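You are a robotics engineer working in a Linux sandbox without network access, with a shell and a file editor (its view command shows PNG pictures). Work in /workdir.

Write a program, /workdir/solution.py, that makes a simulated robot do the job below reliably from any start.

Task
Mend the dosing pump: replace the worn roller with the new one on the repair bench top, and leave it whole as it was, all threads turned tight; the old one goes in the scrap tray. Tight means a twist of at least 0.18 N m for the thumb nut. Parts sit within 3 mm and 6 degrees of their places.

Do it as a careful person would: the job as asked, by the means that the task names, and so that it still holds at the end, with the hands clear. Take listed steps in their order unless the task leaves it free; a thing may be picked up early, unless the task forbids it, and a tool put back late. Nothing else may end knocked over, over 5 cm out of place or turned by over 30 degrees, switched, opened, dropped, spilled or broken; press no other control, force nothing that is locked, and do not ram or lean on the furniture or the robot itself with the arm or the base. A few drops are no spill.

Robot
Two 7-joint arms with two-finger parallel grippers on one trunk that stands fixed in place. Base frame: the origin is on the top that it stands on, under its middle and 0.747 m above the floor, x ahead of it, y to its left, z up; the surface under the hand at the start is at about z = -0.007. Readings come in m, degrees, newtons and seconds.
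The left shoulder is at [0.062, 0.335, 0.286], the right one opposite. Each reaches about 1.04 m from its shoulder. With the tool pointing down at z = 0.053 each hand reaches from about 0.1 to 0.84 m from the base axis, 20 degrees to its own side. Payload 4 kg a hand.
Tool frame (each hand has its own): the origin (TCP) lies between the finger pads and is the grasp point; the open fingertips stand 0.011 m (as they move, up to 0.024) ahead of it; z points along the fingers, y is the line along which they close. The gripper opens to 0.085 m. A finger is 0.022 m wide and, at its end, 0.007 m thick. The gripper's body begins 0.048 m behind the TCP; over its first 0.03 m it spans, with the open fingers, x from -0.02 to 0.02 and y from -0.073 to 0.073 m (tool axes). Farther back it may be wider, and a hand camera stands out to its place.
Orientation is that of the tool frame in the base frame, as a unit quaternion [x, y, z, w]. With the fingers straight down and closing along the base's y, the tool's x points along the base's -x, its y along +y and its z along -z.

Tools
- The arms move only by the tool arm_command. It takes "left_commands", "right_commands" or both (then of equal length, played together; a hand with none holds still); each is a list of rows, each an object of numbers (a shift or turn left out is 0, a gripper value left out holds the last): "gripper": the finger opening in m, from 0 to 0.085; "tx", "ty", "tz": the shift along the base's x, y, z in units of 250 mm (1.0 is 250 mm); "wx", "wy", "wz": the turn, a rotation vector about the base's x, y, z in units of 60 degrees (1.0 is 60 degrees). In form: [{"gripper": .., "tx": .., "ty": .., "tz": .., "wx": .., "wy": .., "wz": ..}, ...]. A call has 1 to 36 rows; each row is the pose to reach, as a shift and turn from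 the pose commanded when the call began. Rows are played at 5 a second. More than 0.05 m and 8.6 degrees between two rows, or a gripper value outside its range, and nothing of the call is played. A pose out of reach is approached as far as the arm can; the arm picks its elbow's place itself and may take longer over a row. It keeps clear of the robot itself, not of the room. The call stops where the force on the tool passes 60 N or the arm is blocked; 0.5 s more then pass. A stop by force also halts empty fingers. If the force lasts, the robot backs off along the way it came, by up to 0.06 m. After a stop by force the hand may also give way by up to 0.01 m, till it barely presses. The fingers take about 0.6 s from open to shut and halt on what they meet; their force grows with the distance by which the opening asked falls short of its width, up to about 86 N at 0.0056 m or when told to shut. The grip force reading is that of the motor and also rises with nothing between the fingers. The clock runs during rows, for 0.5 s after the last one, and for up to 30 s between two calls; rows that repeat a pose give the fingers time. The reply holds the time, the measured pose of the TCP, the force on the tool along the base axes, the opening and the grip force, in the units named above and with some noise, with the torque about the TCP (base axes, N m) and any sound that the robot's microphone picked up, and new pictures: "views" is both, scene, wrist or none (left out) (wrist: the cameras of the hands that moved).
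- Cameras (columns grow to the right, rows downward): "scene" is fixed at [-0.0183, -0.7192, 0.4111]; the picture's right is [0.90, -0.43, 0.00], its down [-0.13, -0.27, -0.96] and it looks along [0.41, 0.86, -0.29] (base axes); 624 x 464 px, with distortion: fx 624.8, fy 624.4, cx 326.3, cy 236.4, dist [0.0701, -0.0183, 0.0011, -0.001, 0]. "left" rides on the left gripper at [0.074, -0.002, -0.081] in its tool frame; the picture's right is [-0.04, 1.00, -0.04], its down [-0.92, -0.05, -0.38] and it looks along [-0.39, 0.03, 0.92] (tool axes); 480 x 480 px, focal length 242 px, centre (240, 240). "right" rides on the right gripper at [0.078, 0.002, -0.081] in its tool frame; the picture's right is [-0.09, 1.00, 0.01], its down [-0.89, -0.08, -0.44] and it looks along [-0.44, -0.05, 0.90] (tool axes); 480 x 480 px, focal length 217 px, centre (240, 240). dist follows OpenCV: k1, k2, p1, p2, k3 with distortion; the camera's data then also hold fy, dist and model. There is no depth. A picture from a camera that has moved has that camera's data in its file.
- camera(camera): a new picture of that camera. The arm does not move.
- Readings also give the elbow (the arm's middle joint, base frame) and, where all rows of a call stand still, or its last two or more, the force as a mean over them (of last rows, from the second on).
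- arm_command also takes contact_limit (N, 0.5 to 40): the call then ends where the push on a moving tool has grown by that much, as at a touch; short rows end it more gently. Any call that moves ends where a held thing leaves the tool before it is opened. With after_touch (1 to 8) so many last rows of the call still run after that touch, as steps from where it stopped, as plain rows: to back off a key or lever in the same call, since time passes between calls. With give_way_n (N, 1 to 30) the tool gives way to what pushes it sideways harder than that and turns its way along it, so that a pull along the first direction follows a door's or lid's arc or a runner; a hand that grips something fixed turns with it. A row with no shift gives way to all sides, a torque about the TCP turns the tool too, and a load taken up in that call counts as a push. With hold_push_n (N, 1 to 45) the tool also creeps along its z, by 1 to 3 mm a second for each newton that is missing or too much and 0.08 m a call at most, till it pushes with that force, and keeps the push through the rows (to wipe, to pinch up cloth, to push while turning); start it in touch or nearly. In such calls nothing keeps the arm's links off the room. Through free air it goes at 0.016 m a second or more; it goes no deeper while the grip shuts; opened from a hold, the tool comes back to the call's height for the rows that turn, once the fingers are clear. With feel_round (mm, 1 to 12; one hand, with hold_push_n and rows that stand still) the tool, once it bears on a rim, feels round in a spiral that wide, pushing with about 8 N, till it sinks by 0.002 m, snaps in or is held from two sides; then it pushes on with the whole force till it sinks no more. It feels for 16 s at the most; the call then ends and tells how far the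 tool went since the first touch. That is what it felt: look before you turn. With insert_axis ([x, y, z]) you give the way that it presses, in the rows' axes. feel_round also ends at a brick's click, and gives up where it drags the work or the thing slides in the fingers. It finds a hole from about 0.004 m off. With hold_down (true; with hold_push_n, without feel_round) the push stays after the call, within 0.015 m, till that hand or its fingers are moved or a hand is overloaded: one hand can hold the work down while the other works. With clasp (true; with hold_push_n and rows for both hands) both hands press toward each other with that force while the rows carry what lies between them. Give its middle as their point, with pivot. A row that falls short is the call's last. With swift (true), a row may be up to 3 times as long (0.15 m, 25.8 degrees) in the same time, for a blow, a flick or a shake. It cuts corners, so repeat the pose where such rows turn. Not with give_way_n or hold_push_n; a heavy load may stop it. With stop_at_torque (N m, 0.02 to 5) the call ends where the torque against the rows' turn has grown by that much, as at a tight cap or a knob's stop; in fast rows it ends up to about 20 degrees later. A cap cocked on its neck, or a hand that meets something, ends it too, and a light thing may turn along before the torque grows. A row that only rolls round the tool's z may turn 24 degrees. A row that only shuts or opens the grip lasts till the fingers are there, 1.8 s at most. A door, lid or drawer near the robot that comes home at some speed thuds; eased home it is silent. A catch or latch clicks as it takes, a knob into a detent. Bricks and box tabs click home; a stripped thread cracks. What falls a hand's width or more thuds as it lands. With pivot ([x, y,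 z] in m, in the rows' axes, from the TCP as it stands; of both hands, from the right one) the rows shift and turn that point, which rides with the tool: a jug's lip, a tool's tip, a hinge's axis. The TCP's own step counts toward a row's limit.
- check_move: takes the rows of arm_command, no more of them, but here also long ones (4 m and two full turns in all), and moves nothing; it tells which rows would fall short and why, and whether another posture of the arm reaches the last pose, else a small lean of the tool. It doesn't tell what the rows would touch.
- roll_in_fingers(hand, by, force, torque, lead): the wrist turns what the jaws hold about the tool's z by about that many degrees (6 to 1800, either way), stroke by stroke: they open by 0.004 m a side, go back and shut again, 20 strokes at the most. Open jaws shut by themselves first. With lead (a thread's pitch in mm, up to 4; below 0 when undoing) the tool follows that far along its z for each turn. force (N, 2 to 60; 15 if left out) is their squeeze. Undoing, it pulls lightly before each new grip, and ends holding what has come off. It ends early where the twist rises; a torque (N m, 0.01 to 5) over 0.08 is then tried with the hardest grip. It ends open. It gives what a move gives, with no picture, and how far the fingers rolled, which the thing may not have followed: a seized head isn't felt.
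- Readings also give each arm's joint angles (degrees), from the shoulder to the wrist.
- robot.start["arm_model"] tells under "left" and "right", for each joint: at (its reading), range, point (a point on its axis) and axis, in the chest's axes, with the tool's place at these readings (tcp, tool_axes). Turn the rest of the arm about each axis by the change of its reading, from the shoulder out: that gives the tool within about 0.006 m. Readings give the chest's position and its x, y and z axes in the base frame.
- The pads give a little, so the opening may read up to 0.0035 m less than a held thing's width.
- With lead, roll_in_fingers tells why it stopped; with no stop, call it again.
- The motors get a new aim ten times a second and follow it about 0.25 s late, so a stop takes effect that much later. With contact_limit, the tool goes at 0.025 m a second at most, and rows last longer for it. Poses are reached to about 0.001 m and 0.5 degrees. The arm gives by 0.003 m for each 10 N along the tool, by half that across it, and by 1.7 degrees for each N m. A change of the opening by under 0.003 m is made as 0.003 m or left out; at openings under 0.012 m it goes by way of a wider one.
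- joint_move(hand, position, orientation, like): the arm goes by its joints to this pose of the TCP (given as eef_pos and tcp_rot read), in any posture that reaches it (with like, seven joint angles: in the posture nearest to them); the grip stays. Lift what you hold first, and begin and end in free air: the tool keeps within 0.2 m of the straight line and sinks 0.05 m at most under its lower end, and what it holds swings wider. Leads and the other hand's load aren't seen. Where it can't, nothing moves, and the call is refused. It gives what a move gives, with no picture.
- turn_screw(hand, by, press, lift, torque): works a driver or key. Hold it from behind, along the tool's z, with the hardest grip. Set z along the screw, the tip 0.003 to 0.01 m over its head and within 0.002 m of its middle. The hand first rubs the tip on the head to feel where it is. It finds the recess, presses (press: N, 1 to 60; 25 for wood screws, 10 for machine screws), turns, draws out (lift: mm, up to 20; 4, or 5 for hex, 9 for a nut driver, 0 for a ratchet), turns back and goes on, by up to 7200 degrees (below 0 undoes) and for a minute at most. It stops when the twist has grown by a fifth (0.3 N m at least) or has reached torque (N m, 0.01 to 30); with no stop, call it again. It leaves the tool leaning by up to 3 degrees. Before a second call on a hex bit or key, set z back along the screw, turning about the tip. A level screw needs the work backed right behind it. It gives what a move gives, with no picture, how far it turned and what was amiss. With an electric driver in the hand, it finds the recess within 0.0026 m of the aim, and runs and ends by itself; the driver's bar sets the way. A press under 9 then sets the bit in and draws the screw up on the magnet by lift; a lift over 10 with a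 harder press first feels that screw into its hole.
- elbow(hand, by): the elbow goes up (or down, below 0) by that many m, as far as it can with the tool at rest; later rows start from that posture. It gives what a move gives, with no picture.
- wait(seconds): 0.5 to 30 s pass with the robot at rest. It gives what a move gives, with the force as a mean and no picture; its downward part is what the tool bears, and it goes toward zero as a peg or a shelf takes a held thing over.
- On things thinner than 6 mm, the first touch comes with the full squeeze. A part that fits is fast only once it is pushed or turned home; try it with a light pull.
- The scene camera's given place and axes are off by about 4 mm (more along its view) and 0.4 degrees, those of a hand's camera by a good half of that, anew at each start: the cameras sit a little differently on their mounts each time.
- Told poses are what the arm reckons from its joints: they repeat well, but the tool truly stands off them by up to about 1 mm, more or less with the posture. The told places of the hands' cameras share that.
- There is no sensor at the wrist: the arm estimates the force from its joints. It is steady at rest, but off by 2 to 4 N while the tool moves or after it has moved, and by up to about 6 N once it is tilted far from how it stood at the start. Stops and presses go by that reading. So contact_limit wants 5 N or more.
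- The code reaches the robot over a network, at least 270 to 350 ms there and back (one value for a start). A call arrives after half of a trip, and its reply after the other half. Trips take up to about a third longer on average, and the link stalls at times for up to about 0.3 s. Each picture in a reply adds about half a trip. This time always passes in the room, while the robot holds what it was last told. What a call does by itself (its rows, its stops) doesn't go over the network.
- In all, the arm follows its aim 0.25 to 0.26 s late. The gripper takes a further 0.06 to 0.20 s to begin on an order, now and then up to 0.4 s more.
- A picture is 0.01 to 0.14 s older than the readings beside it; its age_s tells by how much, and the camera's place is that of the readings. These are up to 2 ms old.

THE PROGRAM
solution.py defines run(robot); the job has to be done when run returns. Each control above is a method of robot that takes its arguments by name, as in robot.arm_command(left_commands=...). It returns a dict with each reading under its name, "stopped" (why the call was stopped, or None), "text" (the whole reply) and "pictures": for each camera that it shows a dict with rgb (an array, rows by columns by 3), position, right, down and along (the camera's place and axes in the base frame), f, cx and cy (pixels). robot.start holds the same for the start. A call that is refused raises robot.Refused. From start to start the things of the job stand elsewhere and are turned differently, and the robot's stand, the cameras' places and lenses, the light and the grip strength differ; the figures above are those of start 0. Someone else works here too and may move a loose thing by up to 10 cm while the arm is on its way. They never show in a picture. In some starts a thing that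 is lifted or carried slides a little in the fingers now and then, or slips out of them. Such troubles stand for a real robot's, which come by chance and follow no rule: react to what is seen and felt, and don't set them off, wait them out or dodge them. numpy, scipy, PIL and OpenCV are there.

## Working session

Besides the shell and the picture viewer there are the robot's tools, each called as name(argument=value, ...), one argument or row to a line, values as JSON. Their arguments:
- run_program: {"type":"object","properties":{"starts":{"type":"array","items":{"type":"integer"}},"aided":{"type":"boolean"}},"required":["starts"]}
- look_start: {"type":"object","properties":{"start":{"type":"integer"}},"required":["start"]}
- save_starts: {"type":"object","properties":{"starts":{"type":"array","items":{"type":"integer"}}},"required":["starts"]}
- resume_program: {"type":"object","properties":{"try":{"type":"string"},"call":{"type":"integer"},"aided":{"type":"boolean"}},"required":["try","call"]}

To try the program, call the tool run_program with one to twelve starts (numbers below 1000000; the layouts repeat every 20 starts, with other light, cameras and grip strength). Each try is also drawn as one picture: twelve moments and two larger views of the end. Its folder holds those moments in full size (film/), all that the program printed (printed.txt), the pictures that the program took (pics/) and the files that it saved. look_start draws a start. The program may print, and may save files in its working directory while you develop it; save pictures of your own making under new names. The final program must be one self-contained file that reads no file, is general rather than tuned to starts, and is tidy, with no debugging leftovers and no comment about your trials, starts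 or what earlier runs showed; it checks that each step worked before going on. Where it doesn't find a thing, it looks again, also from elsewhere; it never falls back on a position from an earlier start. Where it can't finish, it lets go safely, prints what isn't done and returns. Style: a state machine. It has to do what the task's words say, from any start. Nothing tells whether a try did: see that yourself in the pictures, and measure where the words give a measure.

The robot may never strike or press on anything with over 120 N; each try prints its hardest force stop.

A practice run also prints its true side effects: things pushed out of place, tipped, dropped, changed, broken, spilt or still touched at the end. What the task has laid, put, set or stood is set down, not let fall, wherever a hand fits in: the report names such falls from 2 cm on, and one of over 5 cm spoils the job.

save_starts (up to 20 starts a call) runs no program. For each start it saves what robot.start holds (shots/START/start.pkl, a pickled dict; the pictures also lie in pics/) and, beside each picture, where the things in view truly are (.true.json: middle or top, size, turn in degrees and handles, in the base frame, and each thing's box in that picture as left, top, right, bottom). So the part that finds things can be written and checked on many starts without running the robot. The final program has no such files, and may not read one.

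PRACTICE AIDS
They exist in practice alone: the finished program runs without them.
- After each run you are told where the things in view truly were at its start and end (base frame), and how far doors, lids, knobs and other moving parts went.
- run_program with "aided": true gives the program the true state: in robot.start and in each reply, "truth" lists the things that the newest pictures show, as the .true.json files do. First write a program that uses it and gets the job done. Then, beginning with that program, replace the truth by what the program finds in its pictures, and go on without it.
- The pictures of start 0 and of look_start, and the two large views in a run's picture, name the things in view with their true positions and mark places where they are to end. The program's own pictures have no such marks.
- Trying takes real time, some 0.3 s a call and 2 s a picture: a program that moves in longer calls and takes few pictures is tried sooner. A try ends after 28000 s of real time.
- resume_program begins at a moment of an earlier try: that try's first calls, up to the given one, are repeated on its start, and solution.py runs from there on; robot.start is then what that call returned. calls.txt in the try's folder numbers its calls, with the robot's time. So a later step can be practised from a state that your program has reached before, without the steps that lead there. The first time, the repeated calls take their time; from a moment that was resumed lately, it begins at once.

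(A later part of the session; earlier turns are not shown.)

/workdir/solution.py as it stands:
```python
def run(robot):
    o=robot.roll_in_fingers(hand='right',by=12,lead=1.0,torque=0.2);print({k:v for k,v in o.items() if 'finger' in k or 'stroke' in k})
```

```bash
cd /workdir && ls && wc -l src/*.py && cat build.py && cat src/g_job.py
```

```text
build.py
dev
f.sh
lg.sh
log.txt
lsp.py
mont.py
pics
runs
shots
sm.sh
sn.sh
solution.py
src
start0
tg.sh
truth.py
  150 src/a_head.py
   61 src/b_model.py
  195 src/c_vision.py
  160 src/d_find.py
  192 src/e_arm.py
  358 src/f_bench.py
  578 src/g_job.py
 1694 total
"""build.py [final] [tweak.py] [run:call]"""
import sys,glob,pickle,zlib,base64
src=''.join(open(f).read() for f in sorted(glob.glob('/workdir/src/*.py')))
if 'final' not in sys.argv:
    src+=open('/workdir/dev/spy.py').read()
    for a in sys.argv[1:]:
        if a.endswith('.py'): src+=open(a).read()
        else:
            run,n=a.split(':');f=open(f'/workdir/runs/{run}/states.pkl','rb')
            while True:
                d=pickle.load(f)
                if d['n']==int(n):break
            src+='SAVED=%r\n'%base64.b64encode(zlib.compress(pickle.dumps(d))).decode()
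open('/workdir/solution.py','w').write(src);compile(src,'s','exec');print(src.count('\n'),'lines')
# ----------------------------------------------------------------------------------------------------------------------
# The job
# ----------------------------------------------------------------------------------------------------------------------

SWING = 84
SNUG = (0.06, 0.12)  # N m; at first so little that even a light pump does not turn along
TIGHT = 0.23  # N m; over what is asked, as the reading of the twist is noisy
FIRM_TURN = 32
HOLDING_FORCE = 45
SEAT_TOLERANCE = 0.003
SAFE_TILT = 8
TRIES_PER_STEP = 12


class State(Enum):
    SURVEY = auto()
    MEASURE = auto()
    NEXT_STEP = auto()
    GRIP_ON_PUMP = auto()
    UNSCREW = auto()
    UNSNAP = auto()
    BRACE = auto()
    HOLD_DOWN = auto()
    DRAW_OFF = auto()
    SEEK = auto()
    PICK_UP = auto()
    SET_DOWN = auto()
    SCRAP = auto()
    FIT = auto()
    CHECK_SEAT = auto()
    PRESS_HOME = auto()
    SCREW_ON = auto()
    TIGHTEN = auto()
    TURN_BACK = auto()
    BACK_OFF = auto()
    INSPECT = auto()
    WITHDRAW = auto()
    END = auto()


# The states in which the fingers may be round a part that the hand does not carry.
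HANDS_ON = (State.GRIP_ON_PUMP, State.UNSCREW, State.UNSNAP, State.BRACE, State.HOLD_DOWN, State.DRAW_OFF,
            State.PICK_UP, State.SCREW_ON, State.TIGHTEN, State.TURN_BACK)


class Job(Workplace):
    """The state machine. Each state has a method of its name, which returns the next state or raises a Setback."""

    def __init__(self, robot):
        super().__init__()
        self.robot = robot
        self.arms = [Arm(robot, "left"), Arm(robot, "right")]
        taken_off = self.nuts + [self.cover, self.cap, self.plate]
        self.steps = ([(part, Place.BENCH) for part in [self.new] + taken_off] + [(self.worn, Place.TRAY)]
                      + [(part, Place.PUMP) for part in [self.new] + taken_off[::-1]])
        self.part = self.goal = self.stood = None
        self.tries = self.misses = self.inspections = 0

    def run(self):
        state = State.SURVEY
        while state is not State.END:
            try:
                state = getattr(self, state.name.lower())()
            except (Setback, self.robot.Refused) as trouble:
                print("%s: %s" % (state.name, trouble))
                state = self.recover(state)
        undone = ["the %s is not %s" % (part.kind.name, goal.value) for part, goal in self.steps]
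        print("Not done: " + "; ".join(undone) if undone else "The pump is mended and the worn roller is scrapped.")

    def recover(self, state):
        """The state to go on with after a setback in this one."""
        self.tries += 1
        if state is State.WITHDRAW:
            return State.END
        if self.carried and not self.holds():
            self.carried.pose, self.carried = (self.arm.tool * self.held).at(self.pump.pos[2]), None
        if state in HANDS_ON and not self.carried:
            return State.BACK_OFF
        if self.tries > TRIES_PER_STEP:
            return State.WITHDRAW
        if state in (State.SURVEY, State.MEASURE):
            return State.SURVEY
        if self.helper.way_in:
            return State.BACK_OFF
        return State.SET_DOWN if self.carried else State.NEXT_STEP

    # Gripping

    @property
    def width(self):
        return self.part.kind.width * self.pump.scale

    @property
    def bracing(self):
        """Twist, pitch and drop of the elbow for a hard pull, which a stretched arm only manages with its elbow low."""
        reach = span(self.pump.pos, self.arm.shoulder)
        return [np.interp(reach, (0.35, 0.5), ends) for ends in ((-70 * self.arm.side, 0), (22, 30), (0, 0.12))]

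    def holds(self):
        return abs(self.arm.opening - self.width) < 0.003

    def squeeze(self, hardest=False):
        self.arm.grip(0.0 if hardest or self.part.kind is CAP else self.width - 0.006)
        if not self.holds():
            raise Setback("the fingers did not get the %s" % self.part.kind.name)

    def let_go(self):
        self.carried = None
        self.arm.grip(min(max(self.arm.opening + 0.004, self.width + 0.012), WIDE_OPEN))
        self.arm.move(line(self.arm.aim, self.arm.aim.raised(0.025), 0.01))

    def straddle(self, tool):
        """Bring the open fingers down round the part."""
        self.travel(tool.raised(0.025), self.width + 0.014)
        if self.arm.feel(tool.pos[2], limit=8) and self.arm.tool.pos[2] > tool.pos[2] + 0.004:
            raise Setback("the fingers met something beside the %s" % self.part.kind.name)

    def feel_top(self, top):
        """Touch a top that is expected within 0.008 of this point with the shut fingers, and return its height."""
        tool = tool_at(top + 0.004 * UP, (0, 0, fingertip(0)), self.arm.outward(top))
        self.travel(tool.raised(0.012), 0.0)
        over = self.arm.touch(tool.pos[2], beyond=0.016)
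        self.arm.move(line(self.arm.aim, tool.raised(0.02)))
        if over is None:
            raise Setback("nothing was felt where a top was seen")
        return top[2] + 0.004 + over

    def pump_heading(self, point, yaw):
        """The heading for a grip on the pump. Only along the rotor's rim is there room beside a roller."""
        outward = self.arm.outward(point)
        if self.part.kind in (ROLLER, WORN):
            return outward + wrap(bearing(point - self.pump.pos) - outward, 180)
        if yaw is None:
            return outward
        return yaw if abs(wrap(yaw - outward)) < 110 else outward + wrap(yaw - outward, 120)

    def grip_pose(self, slack=0.0, twist=0.0, pitch=0.0):
        """The tool's pose for holding the part on the pump, so far over its seat."""
        point = self.pump(self.part.seat + (self.part.kind.hold + slack) * UP)
        return tool_at(point, (0, 0, fingertip(self.width)), self.pump_heading(point, None) + twist, pitch)

    def turn_nut(self, slack, strokes):
        """Spin the nut up its thread with a light grip, or down it for strokes below 0. Returns its new slack."""
        way = np.sign(strokes)
        twists = way * np.linspace(-SWING, SWING, 8)
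        poses, openings = [], []
        for _ in range(abs(strokes)):
            after = np.clip(slack + way * THREAD_LEAD * 2 * SWING / 360, min(slack, 0), max(slack, THREAD_LENGTH))
            turning = after if way > 0 else after - 0.0008
            poses += [self.grip_pose(slack, twists[0])] + [self.grip_pose(turning, twist) for twist in twists[1:]]
            poses += poses[-1:] * 2 + [self.grip_pose(after, twist) for twist in (*twists[-2::-1], twists[0])]
            openings += [self.width - 0.003] * 9 + [self.width + 0.008] * 9
            slack = after
        if not self.arm.play(poses, openings):
            raise Setback("turning the thumb nut was stopped: " + self.arm.stopped)
        return slack

    def carry_on(self, pose):
        """Note that the part, at this pose, is in the hand."""
        self.carried, self.held = self.part, self.arm.aim.inverse() * pose
        self.part.place, self.part.pose = Place.ASTRAY, pose

    def delivery(self):
        """The state that takes the part in the hand toward its goal."""
        if not self.holds():
            raise Setback("the %s slipped out of the fingers" % self.part.kind.name)
        if self.arm is not self.lead:
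            return State.SET_DOWN
        if self.goal is Place.TRAY:
            return State.SCRAP
        return State.FIT if self.goal is Place.PUMP and self.held.tilt > 178 else State.SET_DOWN

    # States

    def survey(self):
        """Look over the bench from both sides, find the pump, and choose the arm that has more room to work in."""
        self.room, self.overview = None, []
        for arm in self.arms:
            arm.play(line(arm.aim, arm.aim.at(max(arm.aim.pos[2], SURVEY_HEIGHT))))
        ahead = WORK_AREA[0] - 0.03 + 0.1 * np.sin(2 * self.tries)
        for arm in sorted(self.arms, key=lambda arm: arm.side * arm.tool.pos[1]):
            arm.adopt(Pose((ahead, 0.3 * arm.side, SURVEY_HEIGHT), tool_rot(90 * arm.side)))
        for arm in self.arms:
            poses = line(arm.aim, Pose((ahead, 0.25 * arm.side, SURVEY_HEIGHT), tool_rot(90 * arm.side, -10)))
            arm.move(poses, [WIDE_OPEN] * len(poses))
            self.overview.append(arm.view())
        foot = spot_pump(self.overview, WORK_AREA, 0.4, 0.01)
        room = Room(self.overview, foot)

        def merit(arm):
            own_side = span(room.cells, (0.8 * foot[0], (foot[1] + 2 * arm.shoulder[1]) / 3)) < 0.2
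            return (room.bare[own_side] > 0).mean() - 1.5 * abs(span(foot, arm.shoulder) - 0.33)

        self.helper, self.arm = sorted(self.arms, key=merit)
        self.helper.move(line(self.helper.aim, self.helper.parked))
        self.lead, self.pump = self.arm, Pose(foot)
        return State.MEASURE

    def measure(self):
        """Measure the pump by sight and touch, find the scrap tray, and map the bench."""
        arm = self.arm
        far = [self.look_at_pump(FAR, twist * arm.side, 10) for twist in (115, 40, -40, -115)]
        self.spot_pump(far, 0.1)
        self.measure_pump(far)
        self.overview += far
        self.map_bench()
        near = [self.look_at_pump(NEAR, twist * arm.side, pitch)
                for twist, pitch in ((-85, 0), (-30, 20), (85, 0), (0, 0))]
        self.measure_pump(far + near)
        self.measure_pump(far + near, self.feel_top(self.pump(PUMP_HEIGHT * UP)))
        touched = self.pump
        self.see_pump()
        if span(touched.pos, self.pump.pos) > 0.005:
            raise Setback("the pump was moved while it was measured")
        self.tries = 0
        return State.NEXT_STEP

    def next_step(self):
        if self.steps and self.steps[0][0].place is self.steps[0][1]:
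            self.steps.pop(0)
            self.tries = 0
        if not self.steps:
            return State.INSPECT
        if self.tries > TRIES_PER_STEP:
            return State.WITHDRAW
        self.part, self.goal = self.steps[0]
        if self.part.place is not Place.ASTRAY:
            self.work_with(self.lead if self.part.mounted else self.arm_for(self.part.pose.pos))
        if self.arm is self.lead and self.tries and not self.part.mounted:
            self.see_pump()
        if self.arm is self.lead and self.goal is Place.TRAY:
            self.see_tray()
        return State.GRIP_ON_PUMP if self.part.mounted else State.SEEK

    def grip_on_pump(self):
        part = self.part
        view = self.see_pump()
        if part is self.worn:
            tops = np.array(PINS)[:, None] + ring(0.007, 12) + 0.09 * UP
            wear = np.median(mean_seen([view], WORN.shade, self.pump(tops)), axis=1)
            if wear.max() - np.median(wear) < 12:
                raise Setback("no roller looks worn")
            for roller, index in zip(self.sound + [self.worn], np.argsort(wear)):
                roller.seat = at_height(PINS[index], roller.seat[2])
            self.new.seat = self.worn.seat
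        if part.kind is NUT:
            self.straddle(self.grip_pose(part.slack, -SWING))
            return State.UNSCREW
        self.straddle(self.grip_pose(part.slack))
        self.arm.heard = ""
        self.squeeze()
        return State.UNSNAP if part is self.cap else State.DRAW_OFF

    def unscrew(self):
        """Ease the nut loose, then spin it until it follows a light pull."""
        arm, nut = self.arm, self.part
        self.squeeze(hardest=True)
        nut.place = Place.LOOSE
        arm.wrench(60)
        for strokes in (16, 2, 2, 2, 4):
            arm.grip(self.width + 0.008)
            arm.move(line(arm.aim, self.grip_pose(nut.slack, -SWING)))
            nut.slack = self.turn_nut(nut.slack, strokes)
            self.squeeze()
            height = arm.tool.pos[2]
            arm.play([arm.aim.raised(0.004)])
            if arm.tool.pos[2] > height + 0.0025:
                nut.slack += 0.004 / self.pump.scale
                return State.DRAW_OFF
            arm.play([arm.aim.raised(-0.004)])
        raise Setback("the thumb nut does not come off")

    def unsnap(self):
        """Try first whether the pump's weight is enough to pull the cap against."""
        return State.DRAW_OFF if not self.tries and self.pull(20, 0.002) else State.BRACE

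    def brace(self):
        """Grip the cap anew, with the hand leaning away from where the other one is to come."""
        self.let_go()
        self.see_pump()
        twist, pitch, drop = self.bracing
        self.straddle(self.grip_pose(self.cap.slack + 0.0015, twist, pitch))
        self.arm.raise_elbow(-drop)
        self.squeeze()
        return State.HOLD_DOWN

    def hold_down(self):
        """Pull the cap while the other hand presses the pump down on both sides of the rotor."""
        helper, opening = self.helper, min(WALL_SPAN * self.pump.scale, WIDE_OPEN)
        helper.grip(opening)
        way = self.ways_to_wall(opening)[self.tries % 5]
        helper.go_in(way)
        if helper.touch(way[-1].pos[2] - 0.012, beyond=0.008) is None:
            raise Setback("the other hand does not meet the pump")
        helper.bear_down(HOLDING_FORCE)
        if not self.pull(50, 0.004):
            raise Setback("the shaft cap does not come off")
        helper.go_back()
        self.arm.raise_elbow(self.bracing[2])
        return State.DRAW_OFF

    def pull(self, force, rise):
        """Pull on the cap with up to this force, until the hand rises so far. Tells whether the pump stayed behind."""
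        arm, start, height, unloaded = self.arm, self.arm.aim, self.arm.tool.pos[2], self.arm.push
        for _ in range(force // 3):
            arm.play(line(arm.aim, arm.aim.raised(0.003), 0.002))
            risen, load = arm.tool.pos[2] > height + rise, unloaded - arm.push
            if risen or load > force:
                break
        if not self.holds():
            raise Setback("the fingers slipped off the shaft cap")
        if "pop" in arm.heard or (risen and load < force / 8):
            self.cap.slack += (arm.aim.pos[2] - start.pos[2]) / self.pump.scale
            return True
        arm.play(line(arm.aim, start, 0.002))
        return False

    def draw_off(self):
        """Draw the gripped part straight up off its pin, unless it catches."""
        arm, part = self.arm, self.part
        start = arm.aim
        self.carry_on(part.seated(self.pump))
        clear = start.pos[2] + part.kind.entry * self.pump.scale + 0.01
        caught = arm.feel(start.pos[2] + 0.008, 0.002, 15) or arm.feel(clear, 0.003, 15)
        if self.holds() and (caught or arm.push < -12):
            arm.play(line(arm.aim, start, 0.003))
            part.place = Place.LOOSE if part.kind is NUT else Place.PUMP
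            part.slack = min(part.slack, part.kind.proud)
            self.carried = None
            raise Setback("the %s does not come off" % part.kind.name)
        part.slack = 0.0
        return self.delivery()

    def seek(self):
        """Make sure where a part is that is off the pump."""
        part, pump = self.part, self.pump
        if part.place is Place.BENCH and self.stands(part):
            return State.PICK_UP
        part.place = Place.ASTRAY
        self.find(part)
        foot, upright = pump.inverse()(part.pose.pos), part.pose.tilt < 10
        if upright and part.seat is not None and span(foot, part.seat) < 0.003 and foot[2] < part.seat[2] + 0.003:
            part.place = Place.LOOSE
        elif part.pose.tilt < 1 and foot[2] < 0.002 and span(foot, (0, 0)) > 0.09 + part.kind.radius:
            part.place = Place.BENCH
        return State.NEXT_STEP if part.place in (Place.LOOSE, self.goal) else State.PICK_UP

    def pick_up(self):
        """Take the part from where it was seen, in a grip that can stand it up. After a miss the grip is varied."""
        arm, part, kind, pose = self.arm, self.part, self.part.kind, self.part.pose
        tools, costs = [], []
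        for way in [pose] + [flipped(kind, pose)] * (kind is ROLLER):
            for tool in self.grips(way):
                tools.append((tool, way))
                tilt = 0 if kind is WORN else self.righting(tool.inverse() * way)[1]
                costs.append(tilt / 8 + 2 * (tilt > SAFE_TILT))
        costs += self.awkwardness([tool for tool, _ in tools], self.width + 0.014, part)
        tool, pose = tools[np.argmin(costs + self.misses * np.random.default_rng(self.misses).random(len(tools)))]
        self.misses += 1
        self.straddle(tool)
        self.squeeze()
        self.misses = 0
        self.carry_on(pose)
        arm.move(line(arm.aim, arm.aim.raised(0.02), 0.008))
        return self.delivery()

    def grips(self, pose):
        """The tool's poses for gripping the part at this pose, with the fingertips just clear of the ground."""
        kind = self.part.kind
        point = pose((kind.hold + kind.height) / 2 * UP)
        tip = fingertip(self.width)
        anchor = (0, 0, tip - pose.scale * (kind.height - kind.hold) / 2)
        if 10 < pose.tilt < 170:
            twists = wrap(bearing(pose.axis) - self.arm.outward(point) + np.array([0, 180]))
            tools = self.stances(point, anchor, twists, range(PITCH_RANGE[0], PITCH_RANGE[1] + 1, 5))
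        else:
            tools = self.stances(point, anchor, pitches=(*PITCH_RANGE, -20, -10, 0, 10, 20, 30, 40))
        corners = [(x, 0, tip) for x in (-0.011, 0.011)]
        return [tool.raised(max(lowest(kind, pose) + 0.0015 - tool(corners)[:, 2].min(), 0)) for tool in tools]

    @staticmethod
    def righting(held):
        """The tool's pitch that brings a part held like this nearest to upright, and the tilt that is left."""
        wanted = np.degrees(np.arctan2(held.axis[0], -held.axis[2]))
        pitch = min((np.clip(wanted, *PITCH_RANGE), *PITCH_RANGE), key=lambda pitch: abs(wrap(wanted - pitch)))
        return pitch, abs(wrap(wanted - pitch))

    def lowering(self, place, pitches):
        """The tool's poses in which the part in the hand just rests on the ground at this place."""
        kind = self.part.kind
        tools = self.stances(place, self.held(kind.middle), range(-90, 91, 15), pitches)
        return [tool.raised(place[2] - lowest(kind, tool * self.held)) for tool in tools]

    def lay(self, tools, costs=0.0):
        """Set the part down by touch, with the tool in the best of these poses, and let go of it."""
        tool = tools[np.argmin(self.awkwardness(tools, self.width + 0.012) + costs)]
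        self.travel(tool.raised(0.015))
        self.delivery()
        over = self.arm.touch(tool.pos[2], beyond=0.012)
        if over is None or over > 0.008:
            self.room.avoid(tool.pos)
            raise Setback("the %s found no ground where it was to be set down" % self.part.kind.name)
        self.part.pose = tool * self.held
        self.let_go()

    def set_down(self):
        """Stand the part on a free spot. If one turn of the wrist can't right it, lay it ready for a second one."""
        part = self.part
        pitch, tilt = self.righting(self.held)
        spots = self.free_spots(part, 1 if abs(pitch) < 5 else 20)
        if tilt > SAFE_TILT:
            again = [tool for spot in spots for tool in self.lowering(spot, [sum(PITCH_RANGE) - pitch])]
            pitch -= np.sign(pitch) * max(part.kind.lying_tilt - tilt, 0)
            self.lay([tool for spot in spots for tool in self.lowering(spot, [pitch])],
                     self.awkwardness(again, self.width + 0.014))
            raise Setback("the %s takes another grip to be stood up" % part.kind.name)
        self.lay([tool for spot in spots for tool in self.lowering(spot, [pitch])])
        if not self.stands(part):
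            raise Setback("the %s does not stand where it was set down" % part.kind.name)
        part.place = Place.BENCH
        self.tries += 1
        return State.NEXT_STEP

    def scrap(self):
        self.lay(self.lowering(self.tray + TRAY_FLOOR * UP, range(-20, 56, 5)))
        view = self.see_tray()
        found = self.candidates(self.worn, [view], self.tray, 0.1)
        if not found or span(found[0], self.tray) > 0.055:
            raise Setback("the worn roller is not seen in the scrap tray")
        self.worn.place = Place.TRAY
        return State.NEXT_STEP

    def fit(self):
        """Lower the part onto its pin, feeling for the way in, and let go only when it is down on its seat."""
        arm, part, kind = self.arm, self.part, self.part.kind
        part.slack = kind.proud
        seat = part.seated(self.pump)
        yaw = arm.aim.yaw + seat.yaw - (arm.aim * self.held).yaw if kind.lobes else None
        home = tool_at(seat.pos, self.held.pos, self.pump_heading(seat.pos, yaw))
        above = home.raised(kind.entry * seat.scale + 0.006)
        self.travel(above)
        self.delivery()
        arm.heard = ""
        if arm.feel(above.pos[2]) or not self.work_in(home) or not self.holds():
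            arm.feel(above.pos[2] + 0.01, limit=30)
            raise Setback("the %s does not go onto its seat" % kind.name)
        part.place, part.pose = Place.LOOSE, seat
        self.let_go()
        return State.CHECK_SEAT

    def work_in(self, home):
        """Lower the part, and wherever it catches try the next remedy. Tells whether it came to rest at its seat."""
        arm = self.arm

        def wiggle():
            pressed = arm.aim.raised(-0.0015)
            arm.play([Pose(pressed.pos + offset, pressed.rot) for offset in (*ring(0.0006, 5), *ring(0.0011, 8), 0)])

        def twist():
            pressed, most = arm.aim.raised(-0.0015), 0.2 / span(self.part.kind.lobes[0].a, (0, 0))
            arm.play([pressed.turned(most * np.sin(phase)) for phase in np.linspace(0, 2 * np.pi, 36)],
                     stop_at_torque=0.25)

        def feel_round():
            arm.play([arm.aim] * 5, hold_push_n=10, feel_round=3)

        for remedy in [wiggle, feel_round] + [twist] * bool(self.part.kind.lobes) + [None]:
            touched = arm.feel(home.pos[2] - 0.007, 0.0015)
            if arm.tool.pos[2] < home.pos[2] + SEAT_TOLERANCE or not remedy or not self.holds():
                return touched and arm.tool.pos[2] < home.pos[2] + SEAT_TOLERANCE
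            remedy()

    def check_seat(self):
        """The part may have slid in the fingers, so see and feel whether it really is down."""
        part, view = self.part, self.see_pump()
        seat = part.seated(self.pump)
        pose, support = fit_part([view], part.kind, seat)
        if part is not self.cover and (support < 0.45 or span(pose.pos, seat.pos) > SEAT_TOLERANCE):
            part.place = Place.ASTRAY
            raise Setback("the %s is not seen on its seat" % part.kind.name)
        top = seat(part.kind.top)
        part.slack += (self.feel_top(top) - top[2]) / seat.scale
        if part.slack > part.kind.proud + SEAT_TOLERANCE:
            raise Setback("the %s stands too high" % part.kind.name)
        if part.kind.proud:
            return State.SCREW_ON if part.kind is NUT else State.PRESS_HOME
        part.place, part.slack = Place.PUMP, 0.0
        return State.NEXT_STEP

    def press_home(self):
        """Press on the cap with the shut fingers, harder and harder through the give of the arm, until it snaps."""
        def snapped():
            return arm.heard.rfind("snap") > arm.heard.rfind("pop")

        arm, start = self.arm, self.arm.aim
        arm.feel(start.pos[2] - 0.03, 0.004)
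        floor = arm.tool.pos[2] - 0.004
        while not snapped() and arm.push < 48 and arm.tool.pos[2] > floor:
            if not arm.play(line(arm.aim, arm.aim.raised(-min(0.005, (54 - arm.push) / 3300)), 0.002)):
                break
        arm.play(line(arm.aim, start, 0.006))
        if not snapped():
            raise Setback("the shaft cap does not snap on")
        self.cap.place, self.cap.slack = Place.PUMP, 0.0
        self.see_pump()
        return State.NEXT_STEP

    def screw_on(self):
        """Spin the nut down until a good turn is left."""
        nut = self.part
        self.straddle(self.grip_pose(nut.slack, SWING))
        turns = nut.slack / THREAD_LEAD - 1.3
        nut.slack = self.turn_nut(nut.slack, -max(round(turns * 180 / SWING), 0))
        return State.TIGHTEN

    def tighten(self):
        """Roll the nut in the fingers until it is snug, give it a firm turn with the pump pressed down, and try it.

        It is tight when it bears the trial twist, or when it takes a pump that is too light for that twist along.
        """
        arm, nut, self.stood = self.arm, self.part, self.pump
        for snug in np.linspace(*SNUG, 7):
            arm.roll(720, snug)
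            nut.slack = 0.0
            arm.move(line(arm.aim, self.grip_pose()))
            self.squeeze(hardest=True)
            arm.wrench(-FIRM_TURN, stop_at_torque=3 * TIGHT)
            borne = arm.roll(12, TIGHT)
            self.let_go()
            self.see_pump()
            taken_along = abs(wrap(self.pump.yaw - self.stood.yaw)) > 6
            if borne or taken_along:
                nut.place = Place.PUMP
                return State.TURN_BACK if taken_along else State.NEXT_STEP
            self.straddle(self.grip_pose(twist=SWING))
        raise Setback("the thumb nut does not come tight")

    def turn_back(self):
        """Turn the pump by the knob of its cover until it stands as it did before the nut took it along."""
        self.part = self.cover
        tool = self.grip_pose(twist=wrap(self.pump.yaw - self.stood.yaw) / 2)
        self.straddle(tool)
        self.squeeze(hardest=True)
        self.arm.play(line(self.arm.aim, self.stood * self.pump.inverse() * tool, 0.003))
        self.let_go()
        self.see_pump()
        return State.NEXT_STEP

    def back_off(self):
        """Let go, and if the other hand is at the pump, make room for it to leave."""
        self.let_go()
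        if self.helper.way_in:
            self.arm.play(line(self.arm.aim, self.arm.aim * Pose(-0.04 * UP)))
            self.helper.go_back()
        return State.NEXT_STEP

    def inspect(self):
        """Check from all round that every nut is down on the cover."""
        views = [self.look_at_pump(NEAR, twist, pitch) for twist, pitch in ((-85, 20), (0, 20), (85, 20))]
        self.measure_pump(views, self.pump(PUMP_HEIGHT * UP)[2])
        for nut in self.nuts:
            if nut.slack > SEAT_TOLERANCE:
                nut.place = Place.LOOSE
                self.steps.append((nut, Place.PUMP))
        self.inspections += 1
        return State.NEXT_STEP if self.steps and self.inspections < 3 else State.WITHDRAW

    def withdraw(self):
        """Set down what the hand still holds, and take it clear of the work."""
        if self.carried:
            self.lay(self.lowering(self.free_spots(self.part, 1)[0], [tool_pitch(self.arm.aim)]))
        if self.room:
            self.travel(self.rest_pose(), WIDE_OPEN)
        return State.END


def run(robot):
    Job(robot).run()
```

```bash
cd /workdir && cat src/a_head.py src/e_arm.py
```

```text
"""Mend the dosing pump: swap the worn roller for the new one and put the pump together again.

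One arm does the work, guided by its hand camera and by touch; the other holds the pump down where need be. Lengths are
in m and angles in degrees. The sizes of the pump and its parts are those of a pump of scale 1; its place, height, turn
and scale are measured before the work begins.
"""
from contextlib import suppress
from copy import copy
from enum import Enum, auto
from itertools import product

import cv2
import numpy as np
from scipy import ndimage
from scipy.optimize import least_squares
from scipy.spatial.transform import Rotation as Rot


# ----------------------------------------------------------------------------------------------------------------------
# Geometry
# ----------------------------------------------------------------------------------------------------------------------

UP = np.array([0.0, 0.0, 1.0])
FLIP = Rot.from_euler("x", 180, degrees=True)


def wrap(angle, period=360.0):
    return (angle + period / 2) % period - period / 2


def unit(angle):
    """The level unit vector with this bearing."""
    return np.array([np.cos(np.radians(angle)), np.sin(np.radians(angle)), 0.0])


def bearing(vector):
    return float(np.degrees(np.arctan2(vector[1], vector[0])))


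def span(a, b):
    """The level distance between points."""
    return np.linalg.norm(np.asarray(a)[..., :2] - np.asarray(b)[..., :2], axis=-1)


def at_height(point, z):
    return np.array([point[0], point[1], z])


def ramp(value, low, high):
    return np.clip((value - low) / (high - low), 0.0, 1.0)


def turn(yaw):
    return Rot.from_euler("z", yaw, degrees=True)


def grid(centre, radius, step):
    """Points on a level square round the centre, as rows by columns by 3."""
    ticks = np.arange(-radius, radius + step / 2, step)
    x, y = np.meshgrid(ticks, ticks, indexing="ij")
    return np.stack([x, y, 0 * x], axis=-1) + centre


class Pose:
    """Place, orientation and scale of a thing; its origin is the middle of its foot."""

    def __init__(self, pos, rot=None, scale=1.0):
        self.pos = np.array(pos, float)
        self.rot = Rot.identity() if rot is None else rot
        self.scale = scale
        self.axes = self.rot.as_matrix()

    def __call__(self, points):
        return self.pos + self.scale * np.asarray(points) @ self.axes.T

    def __mul__(self, inner):
        return Pose(self(inner.pos), self.rot * inner.rot, self.scale * inner.scale)

    def inverse(self):
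        return Pose(-self.pos @ self.axes / self.scale, self.rot.inv(), 1 / self.scale)

    def at(self, height):
        return Pose(at_height(self.pos, height), self.rot, self.scale)

    def raised(self, by):
        return self.at(self.pos[2] + by)

    def turned(self, by):
        return Pose(self.pos, turn(by) * self.rot, self.scale)

    @property
    def axis(self):
        return self.axes[:, 2]

    @property
    def yaw(self):
        return bearing(self.axes[:, 0])

    @property
    def tilt(self):
        return float(np.degrees(np.arccos(np.clip(self.axis[2], -1, 1))))


class Solid:
    """An upright cylinder at a, or the hull of two equal ones at a and b."""

    def __init__(self, radius, low, high, a=(0.0, 0.0), b=None):
        self.radius, self.low, self.high = radius, low, high
        self.a = np.array(a[:2], float)
        self.b = self.a if b is None else np.array(b[:2], float)
        angles = np.linspace(0, 2 * np.pi, 72 if radius > 0.03 else 28, endpoint=False)
        ring = radius * np.c_[np.cos(angles), np.sin(angles), 0 * angles]
        ends = [self.a] if b is None else [self.a, self.b]
        self.corners = np.vstack([ring + at_height(end, z) for end in ends for z in (low, high)])

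    def distance(self, points):
        line = self.b - self.a
        share = np.clip((points[..., :2] - self.a) @ line / max(line @ line, 1e-12), 0, 1)
        aside = span(points, self.a + share[..., None] * line) - self.radius
        above = np.maximum(points[..., 2] - self.high, self.low - points[..., 2])
        return np.hypot(np.maximum(aside, 0), np.maximum(above, 0)) + np.minimum(np.maximum(aside, above), 0)


def distance_to(things, points):
    """The distance from each point to the nearest of these things, each a pose with its solids."""
    local = [(pose.scale, pose.inverse()(points), solids) for pose, solids in things]
    return np.min([scale * solid.distance(places) for scale, places, solids in local for solid in solids], axis=0)


def tool_rot(heading, pitch=0.0):
    """Fingers down and the hand camera toward the heading; pitch leans the fingertips toward the heading."""
    return Rot.from_euler("ZXY", [heading, 180.0, pitch], degrees=True)


def tool_pitch(tool):
    return float(np.degrees(np.arcsin(tool.axes[2, 0])))


def tool_at(point, anchor, heading, pitch=0.0):
    """The pose of the tool that brings the anchor, a place in the tool frame, to this point."""
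    rot = tool_rot(heading, pitch)
    return Pose(point - rot.apply(anchor), rot)


def fingertip(opening):
    """How far the fingertips stand ahead of the TCP at this opening."""
    link = 0.0571
    return 0.0245 - link + np.sqrt(link ** 2 - (opening / 2 - 0.005) ** 2)


# ----------------------------------------------------------------------------------------------------------------------
# The arms
# ----------------------------------------------------------------------------------------------------------------------

OUT_OF_REACH = "out of reach"
WIDE_OPEN = 0.085
PITCH_RANGE = (-35, 55)
WRIST = (0.0, 0.0, -0.31)
UPPER_ARM, FOREARM = 0.421, 0.314
TRUNK = [Solid(0.07, -0.02, 0.1), Solid(0.035, 0.0, 1.0)] + [Solid(0.055, -0.02, 0.3, (0.062, side * 0.335))
                                                             for side in (1, -1)]


class Setback(Exception):
    """A step did not work out; it may be tried again."""


def hand_spheres(opening):
    """The gripper, its camera and the wrist as spheres (x, y, z, radius) in the tool frame."""
    half, tip = opening / 2, fingertip(opening)
    spheres = [(x, half + 0.0035, tip - back, 0.004) for x in (-0.007, 0.007) for back in (0.004, 0.014)]
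    spheres += [(0, half + 0.006, tip - 0.03, 0.011), (0, half + 0.015, tip - 0.052, 0.018), (0, 0.015, -0.065, 0.022),
                (0, 0.032 + half / 2, -0.065, 0.022), (0, 0.02, -0.105, 0.04), (0.085, 0.02, -0.105, 0.03)]
    return np.array([(x, side * y, z, radius) for x, y, z, radius in spheres for side in (1, -1)]
                    + [(0, 0, z, 0.05) for z in (-0.17, -0.24, -0.31)])


def line(start, goal, step=0.045):
    """Poses from one to another, in steps that fit a row."""
    shift, turning = goal.pos - start.pos, (goal.rot * start.rot.inv()).as_rotvec()
    count = int(max(np.linalg.norm(shift) / step, np.degrees(np.linalg.norm(turning)) / 7.8)) + 1
    return [Pose(start.pos + share * shift, Rot.from_rotvec(share * turning) * start.rot)
            for share in np.arange(1, count + 1) / count]


class Arm:
    """One arm. Its tool is the pose that it reads; its aim is the pose that it was last told, from which rows count."""

    def __init__(self, robot, hand):
        self.robot, self.hand = robot, hand
        self.side = 1 if hand == "left" else -1
        self.shoulder = np.array([0.062, 0.335 * self.side, 0.286])
        self.parked = Pose((0.2, 0.65 * self.side, 0.4), tool_rot(150 * self.side))
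        self.mount = np.zeros(6)
        self.heard, self.way_in = "", []
        self._read(robot.start)
        self._reset_aim()

    def _read(self, reply):
        self.tool = Pose(reply[self.hand + "_eef_pos"], Rot.from_quat(reply[self.hand + "_tcp_rot"]))
        self.opening, self.joints = reply[self.hand + "_gripper_width"], reply[self.hand + "_joint angles"]
        self.elbow, self.force = np.array(reply[self.hand + "_elbow"]), np.array(reply[self.hand + "_force"])
        self.push = self.force[2]
        text = reply.get("text", "")
        self.stopped = reply.get("stopped") or (OUT_OF_REACH if OUT_OF_REACH in text else "")
        self.heard += "".join(row for row in text.splitlines() if "heard" in row)

    def _reset_aim(self):
        self.aim, self.samples = self.tool, 1

    def _refine_aim(self):
        """In free air the tool scatters round the aim, so the mean of its readings tells the aim."""
        shift, turning = self.tool.pos - self.aim.pos, (self.tool.rot * self.aim.rot.inv()).as_rotvec()
        self.samples = min(self.samples + 1, 8)
        if np.linalg.norm(shift) > 0.003 or np.linalg.norm(turning) > 0.03:
            self.samples = 1
        self.aim = Pose(self.aim.pos + shift / self.samples, Rot.from_rotvec(turning / self.samples) * self.aim.rot)

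    def outward(self, point):
        return bearing(point - self.shoulder)

    def strain(self, place):
        """How far this place on the bench lies outside the ring in which the arm works at ease."""
        return max(abs(span(place, self.shoulder) - 0.51) - 0.26, 0.0)

    def posture(self, wrist):
        """The upper arm's lean and the elbow's bend that bring the wrist to this place, with the elbow straight up."""
        across, rise = span(wrist, self.shoulder), wrist[2] - self.shoulder[2]
        cosine = (across ** 2 + rise ** 2 - UPPER_ARM ** 2 - FOREARM ** 2) / (2 * UPPER_ARM * FOREARM)
        elbow = np.arccos(np.clip(cosine, -1, 1))
        lean = np.arctan2(across, rise) - np.arctan2(FOREARM * np.sin(elbow), UPPER_ARM + FOREARM * np.cos(elbow))
        return np.degrees(lean), np.degrees(elbow)

    def overreach(self, tool):
        """By how much the hand would be too near the shoulder, too far from it, or bent too far against the forearm."""
        wrist = tool(WRIST)
        stretch, slope = np.linalg.norm(wrist - self.shoulder), np.radians(sum(self.posture(wrist)))
        forearm = np.sin(slope) * unit(self.outward(wrist)) + np.cos(slope) * UP
        return max(stretch - 0.71, 0.28 - stretch, 0.2 - span([wrist, tool.pos], self.shoulder).min(),
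                   (wrist - tool.pos) @ forearm - 0.1, 0.0)

    def eased(self, tool):
        """This pose with as much of its pitch as the arm can manage there."""
        tools = [Pose(tool.pos, tool_rot(tool.yaw, pitch)) for pitch in np.linspace(tool_pitch(tool), 0, 8)]
        return min(tools, key=lambda other: max(self.overreach(other), 0.012))

    def play(self, poses, openings=None, **options):
        """Go through these poses, each with its opening or None. Tells whether all of them were played."""
        rows = list(zip(poses, openings or [None] * len(poses)))
        for first in range(0, len(rows), 36):
            commands = []
            for pose, opening in rows[first:first + 36]:
                shift, turning = pose.pos - self.aim.pos, (pose.rot * self.aim.rot.inv()).as_rotvec(degrees=True)
                command = dict(zip(("tx", "ty", "tz", "wx", "wy", "wz"), np.r_[shift / 0.25, turning / 60].tolist()))
                commands.append(command if opening is None else {**command, "gripper": float(opening)})
            self._read(self.robot.arm_command(**{self.hand + "_commands": commands}, **options))
            if self.stopped or "hold_push_n" in options:
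                self._reset_aim()
                return False
            self.aim = pose
        return True

    def move(self, poses, openings=None):
        """Go through these poses in free air."""
        if not self.play(poses, openings):
            raise Setback("the %s arm stopped on its way: %s" % (self.hand, self.stopped))
        self._refine_aim()

    def go_in(self, way):
        self.way_in = way
        self.move(way)

    def go_back(self):
        """Go back along the way in, from wherever on it the tool is or gets stopped."""
        for _ in range(4):
            nearest = np.argmin([np.linalg.norm(pose.pos - self.aim.pos) for pose in self.way_in])
            if self.play(line(self.aim, self.way_in[nearest], 0.006) + self.way_in[:nearest][::-1]):
                self.way_in = []
                return
        raise Setback("the %s arm stopped on its way back: %s" % (self.hand, self.stopped))

    def grip(self, opening):
        self.play([self.aim], [opening])

    def feel(self, height, step=0.02, limit=6):
        """Go straight up or down to this height unless the tool meets something. Tells whether it did."""
        start, samples = self.aim, self.samples
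        if self.play(line(start, start.at(height), step), contact_limit=limit):
            return False
        if "the row's line" in self.stopped:
            self.aim, self.samples = start.at(self.tool.pos[2]), samples
        return True

    def touch(self, height, beyond=0.005):
        """Go down to a touch that is expected at this height. Tells how far over it the touch came, or None."""
        early = self.aim.pos[2] > height + 0.008 and self.feel(height + 0.006)
        return self.tool.pos[2] - height if early or self.feel(height - beyond, step=0.0012) else None

    def bear_down(self, force):
        """Press straight down with this force on what the tool touches, through the give of the arm."""
        wanted = self.force + force * UP
        for _ in range(6):
            self.play(line(self.aim, Pose(self.aim.pos + 0.00025 * (self.force - wanted), self.aim.rot), 0.003))

    def wrench(self, by, **options):
        """Turn the grip slowly while pushing down, so that the work does not turn along. Tells why it stopped."""
        self.play(line(self.aim, self.aim.raised(-0.011), 0.003))
        self.play([self.aim.turned(angle) for angle in np.linspace(0, by, 2 + int(abs(by) / 2))[1:]], **options)
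        stopped = self.stopped
        self.play(line(self.aim, self.aim.at(self.tool.pos[2]), 0.003))
        return stopped

    def wound_up(self):
        """Whether the elbow has swung far aside or the arm is rolled far over, although the tool points down."""
        aside = (self.elbow - self.shoulder) @ unit(self.outward(self.tool.pos) + 90)
        rolled = max(abs(self.joints[2]), abs(self.joints[4]))
        return abs(tool_pitch(self.tool)) < 2 and (rolled > 80 or abs(aside) > 0.18)

    def adopt(self, tool):
        """Go by the joints to this pose with the fingers down, in the posture with the elbow straight up."""
        (lean, elbow), outward = self.posture(tool(WRIST)), self.outward(tool.pos)
        like = [-self.side * outward, lean, 0, elbow, 0, 180 - lean - elbow, -self.side * wrap(tool.yaw - outward)]
        self._read(self.robot.joint_move(hand=self.hand, position=tool.pos.tolist(), like=np.array(like).tolist(),
                                         orientation=tool.rot.as_quat().tolist()))
        self._reset_aim()

    def raise_elbow(self, by):
        if abs(by) > 0.02:
            self._read(self.robot.elbow(hand=self.hand, by=float(by)))
            self._reset_aim()

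    def roll(self, by, torque):
        """Screw on what is between the fingers, by this angle at most. Tells whether the twist rose to this torque."""
        self._read(self.robot.roll_in_fingers(hand=self.hand, by=by, torque=float(torque), lead=1000 * THREAD_LEAD))
        self._reset_aim()
        return "twist" in self.stopped

    def view(self):
        picture = self.robot.camera(camera=self.hand)["pictures"][self.hand]
        return View(picture, self.mount, self.tool, self.opening)
```

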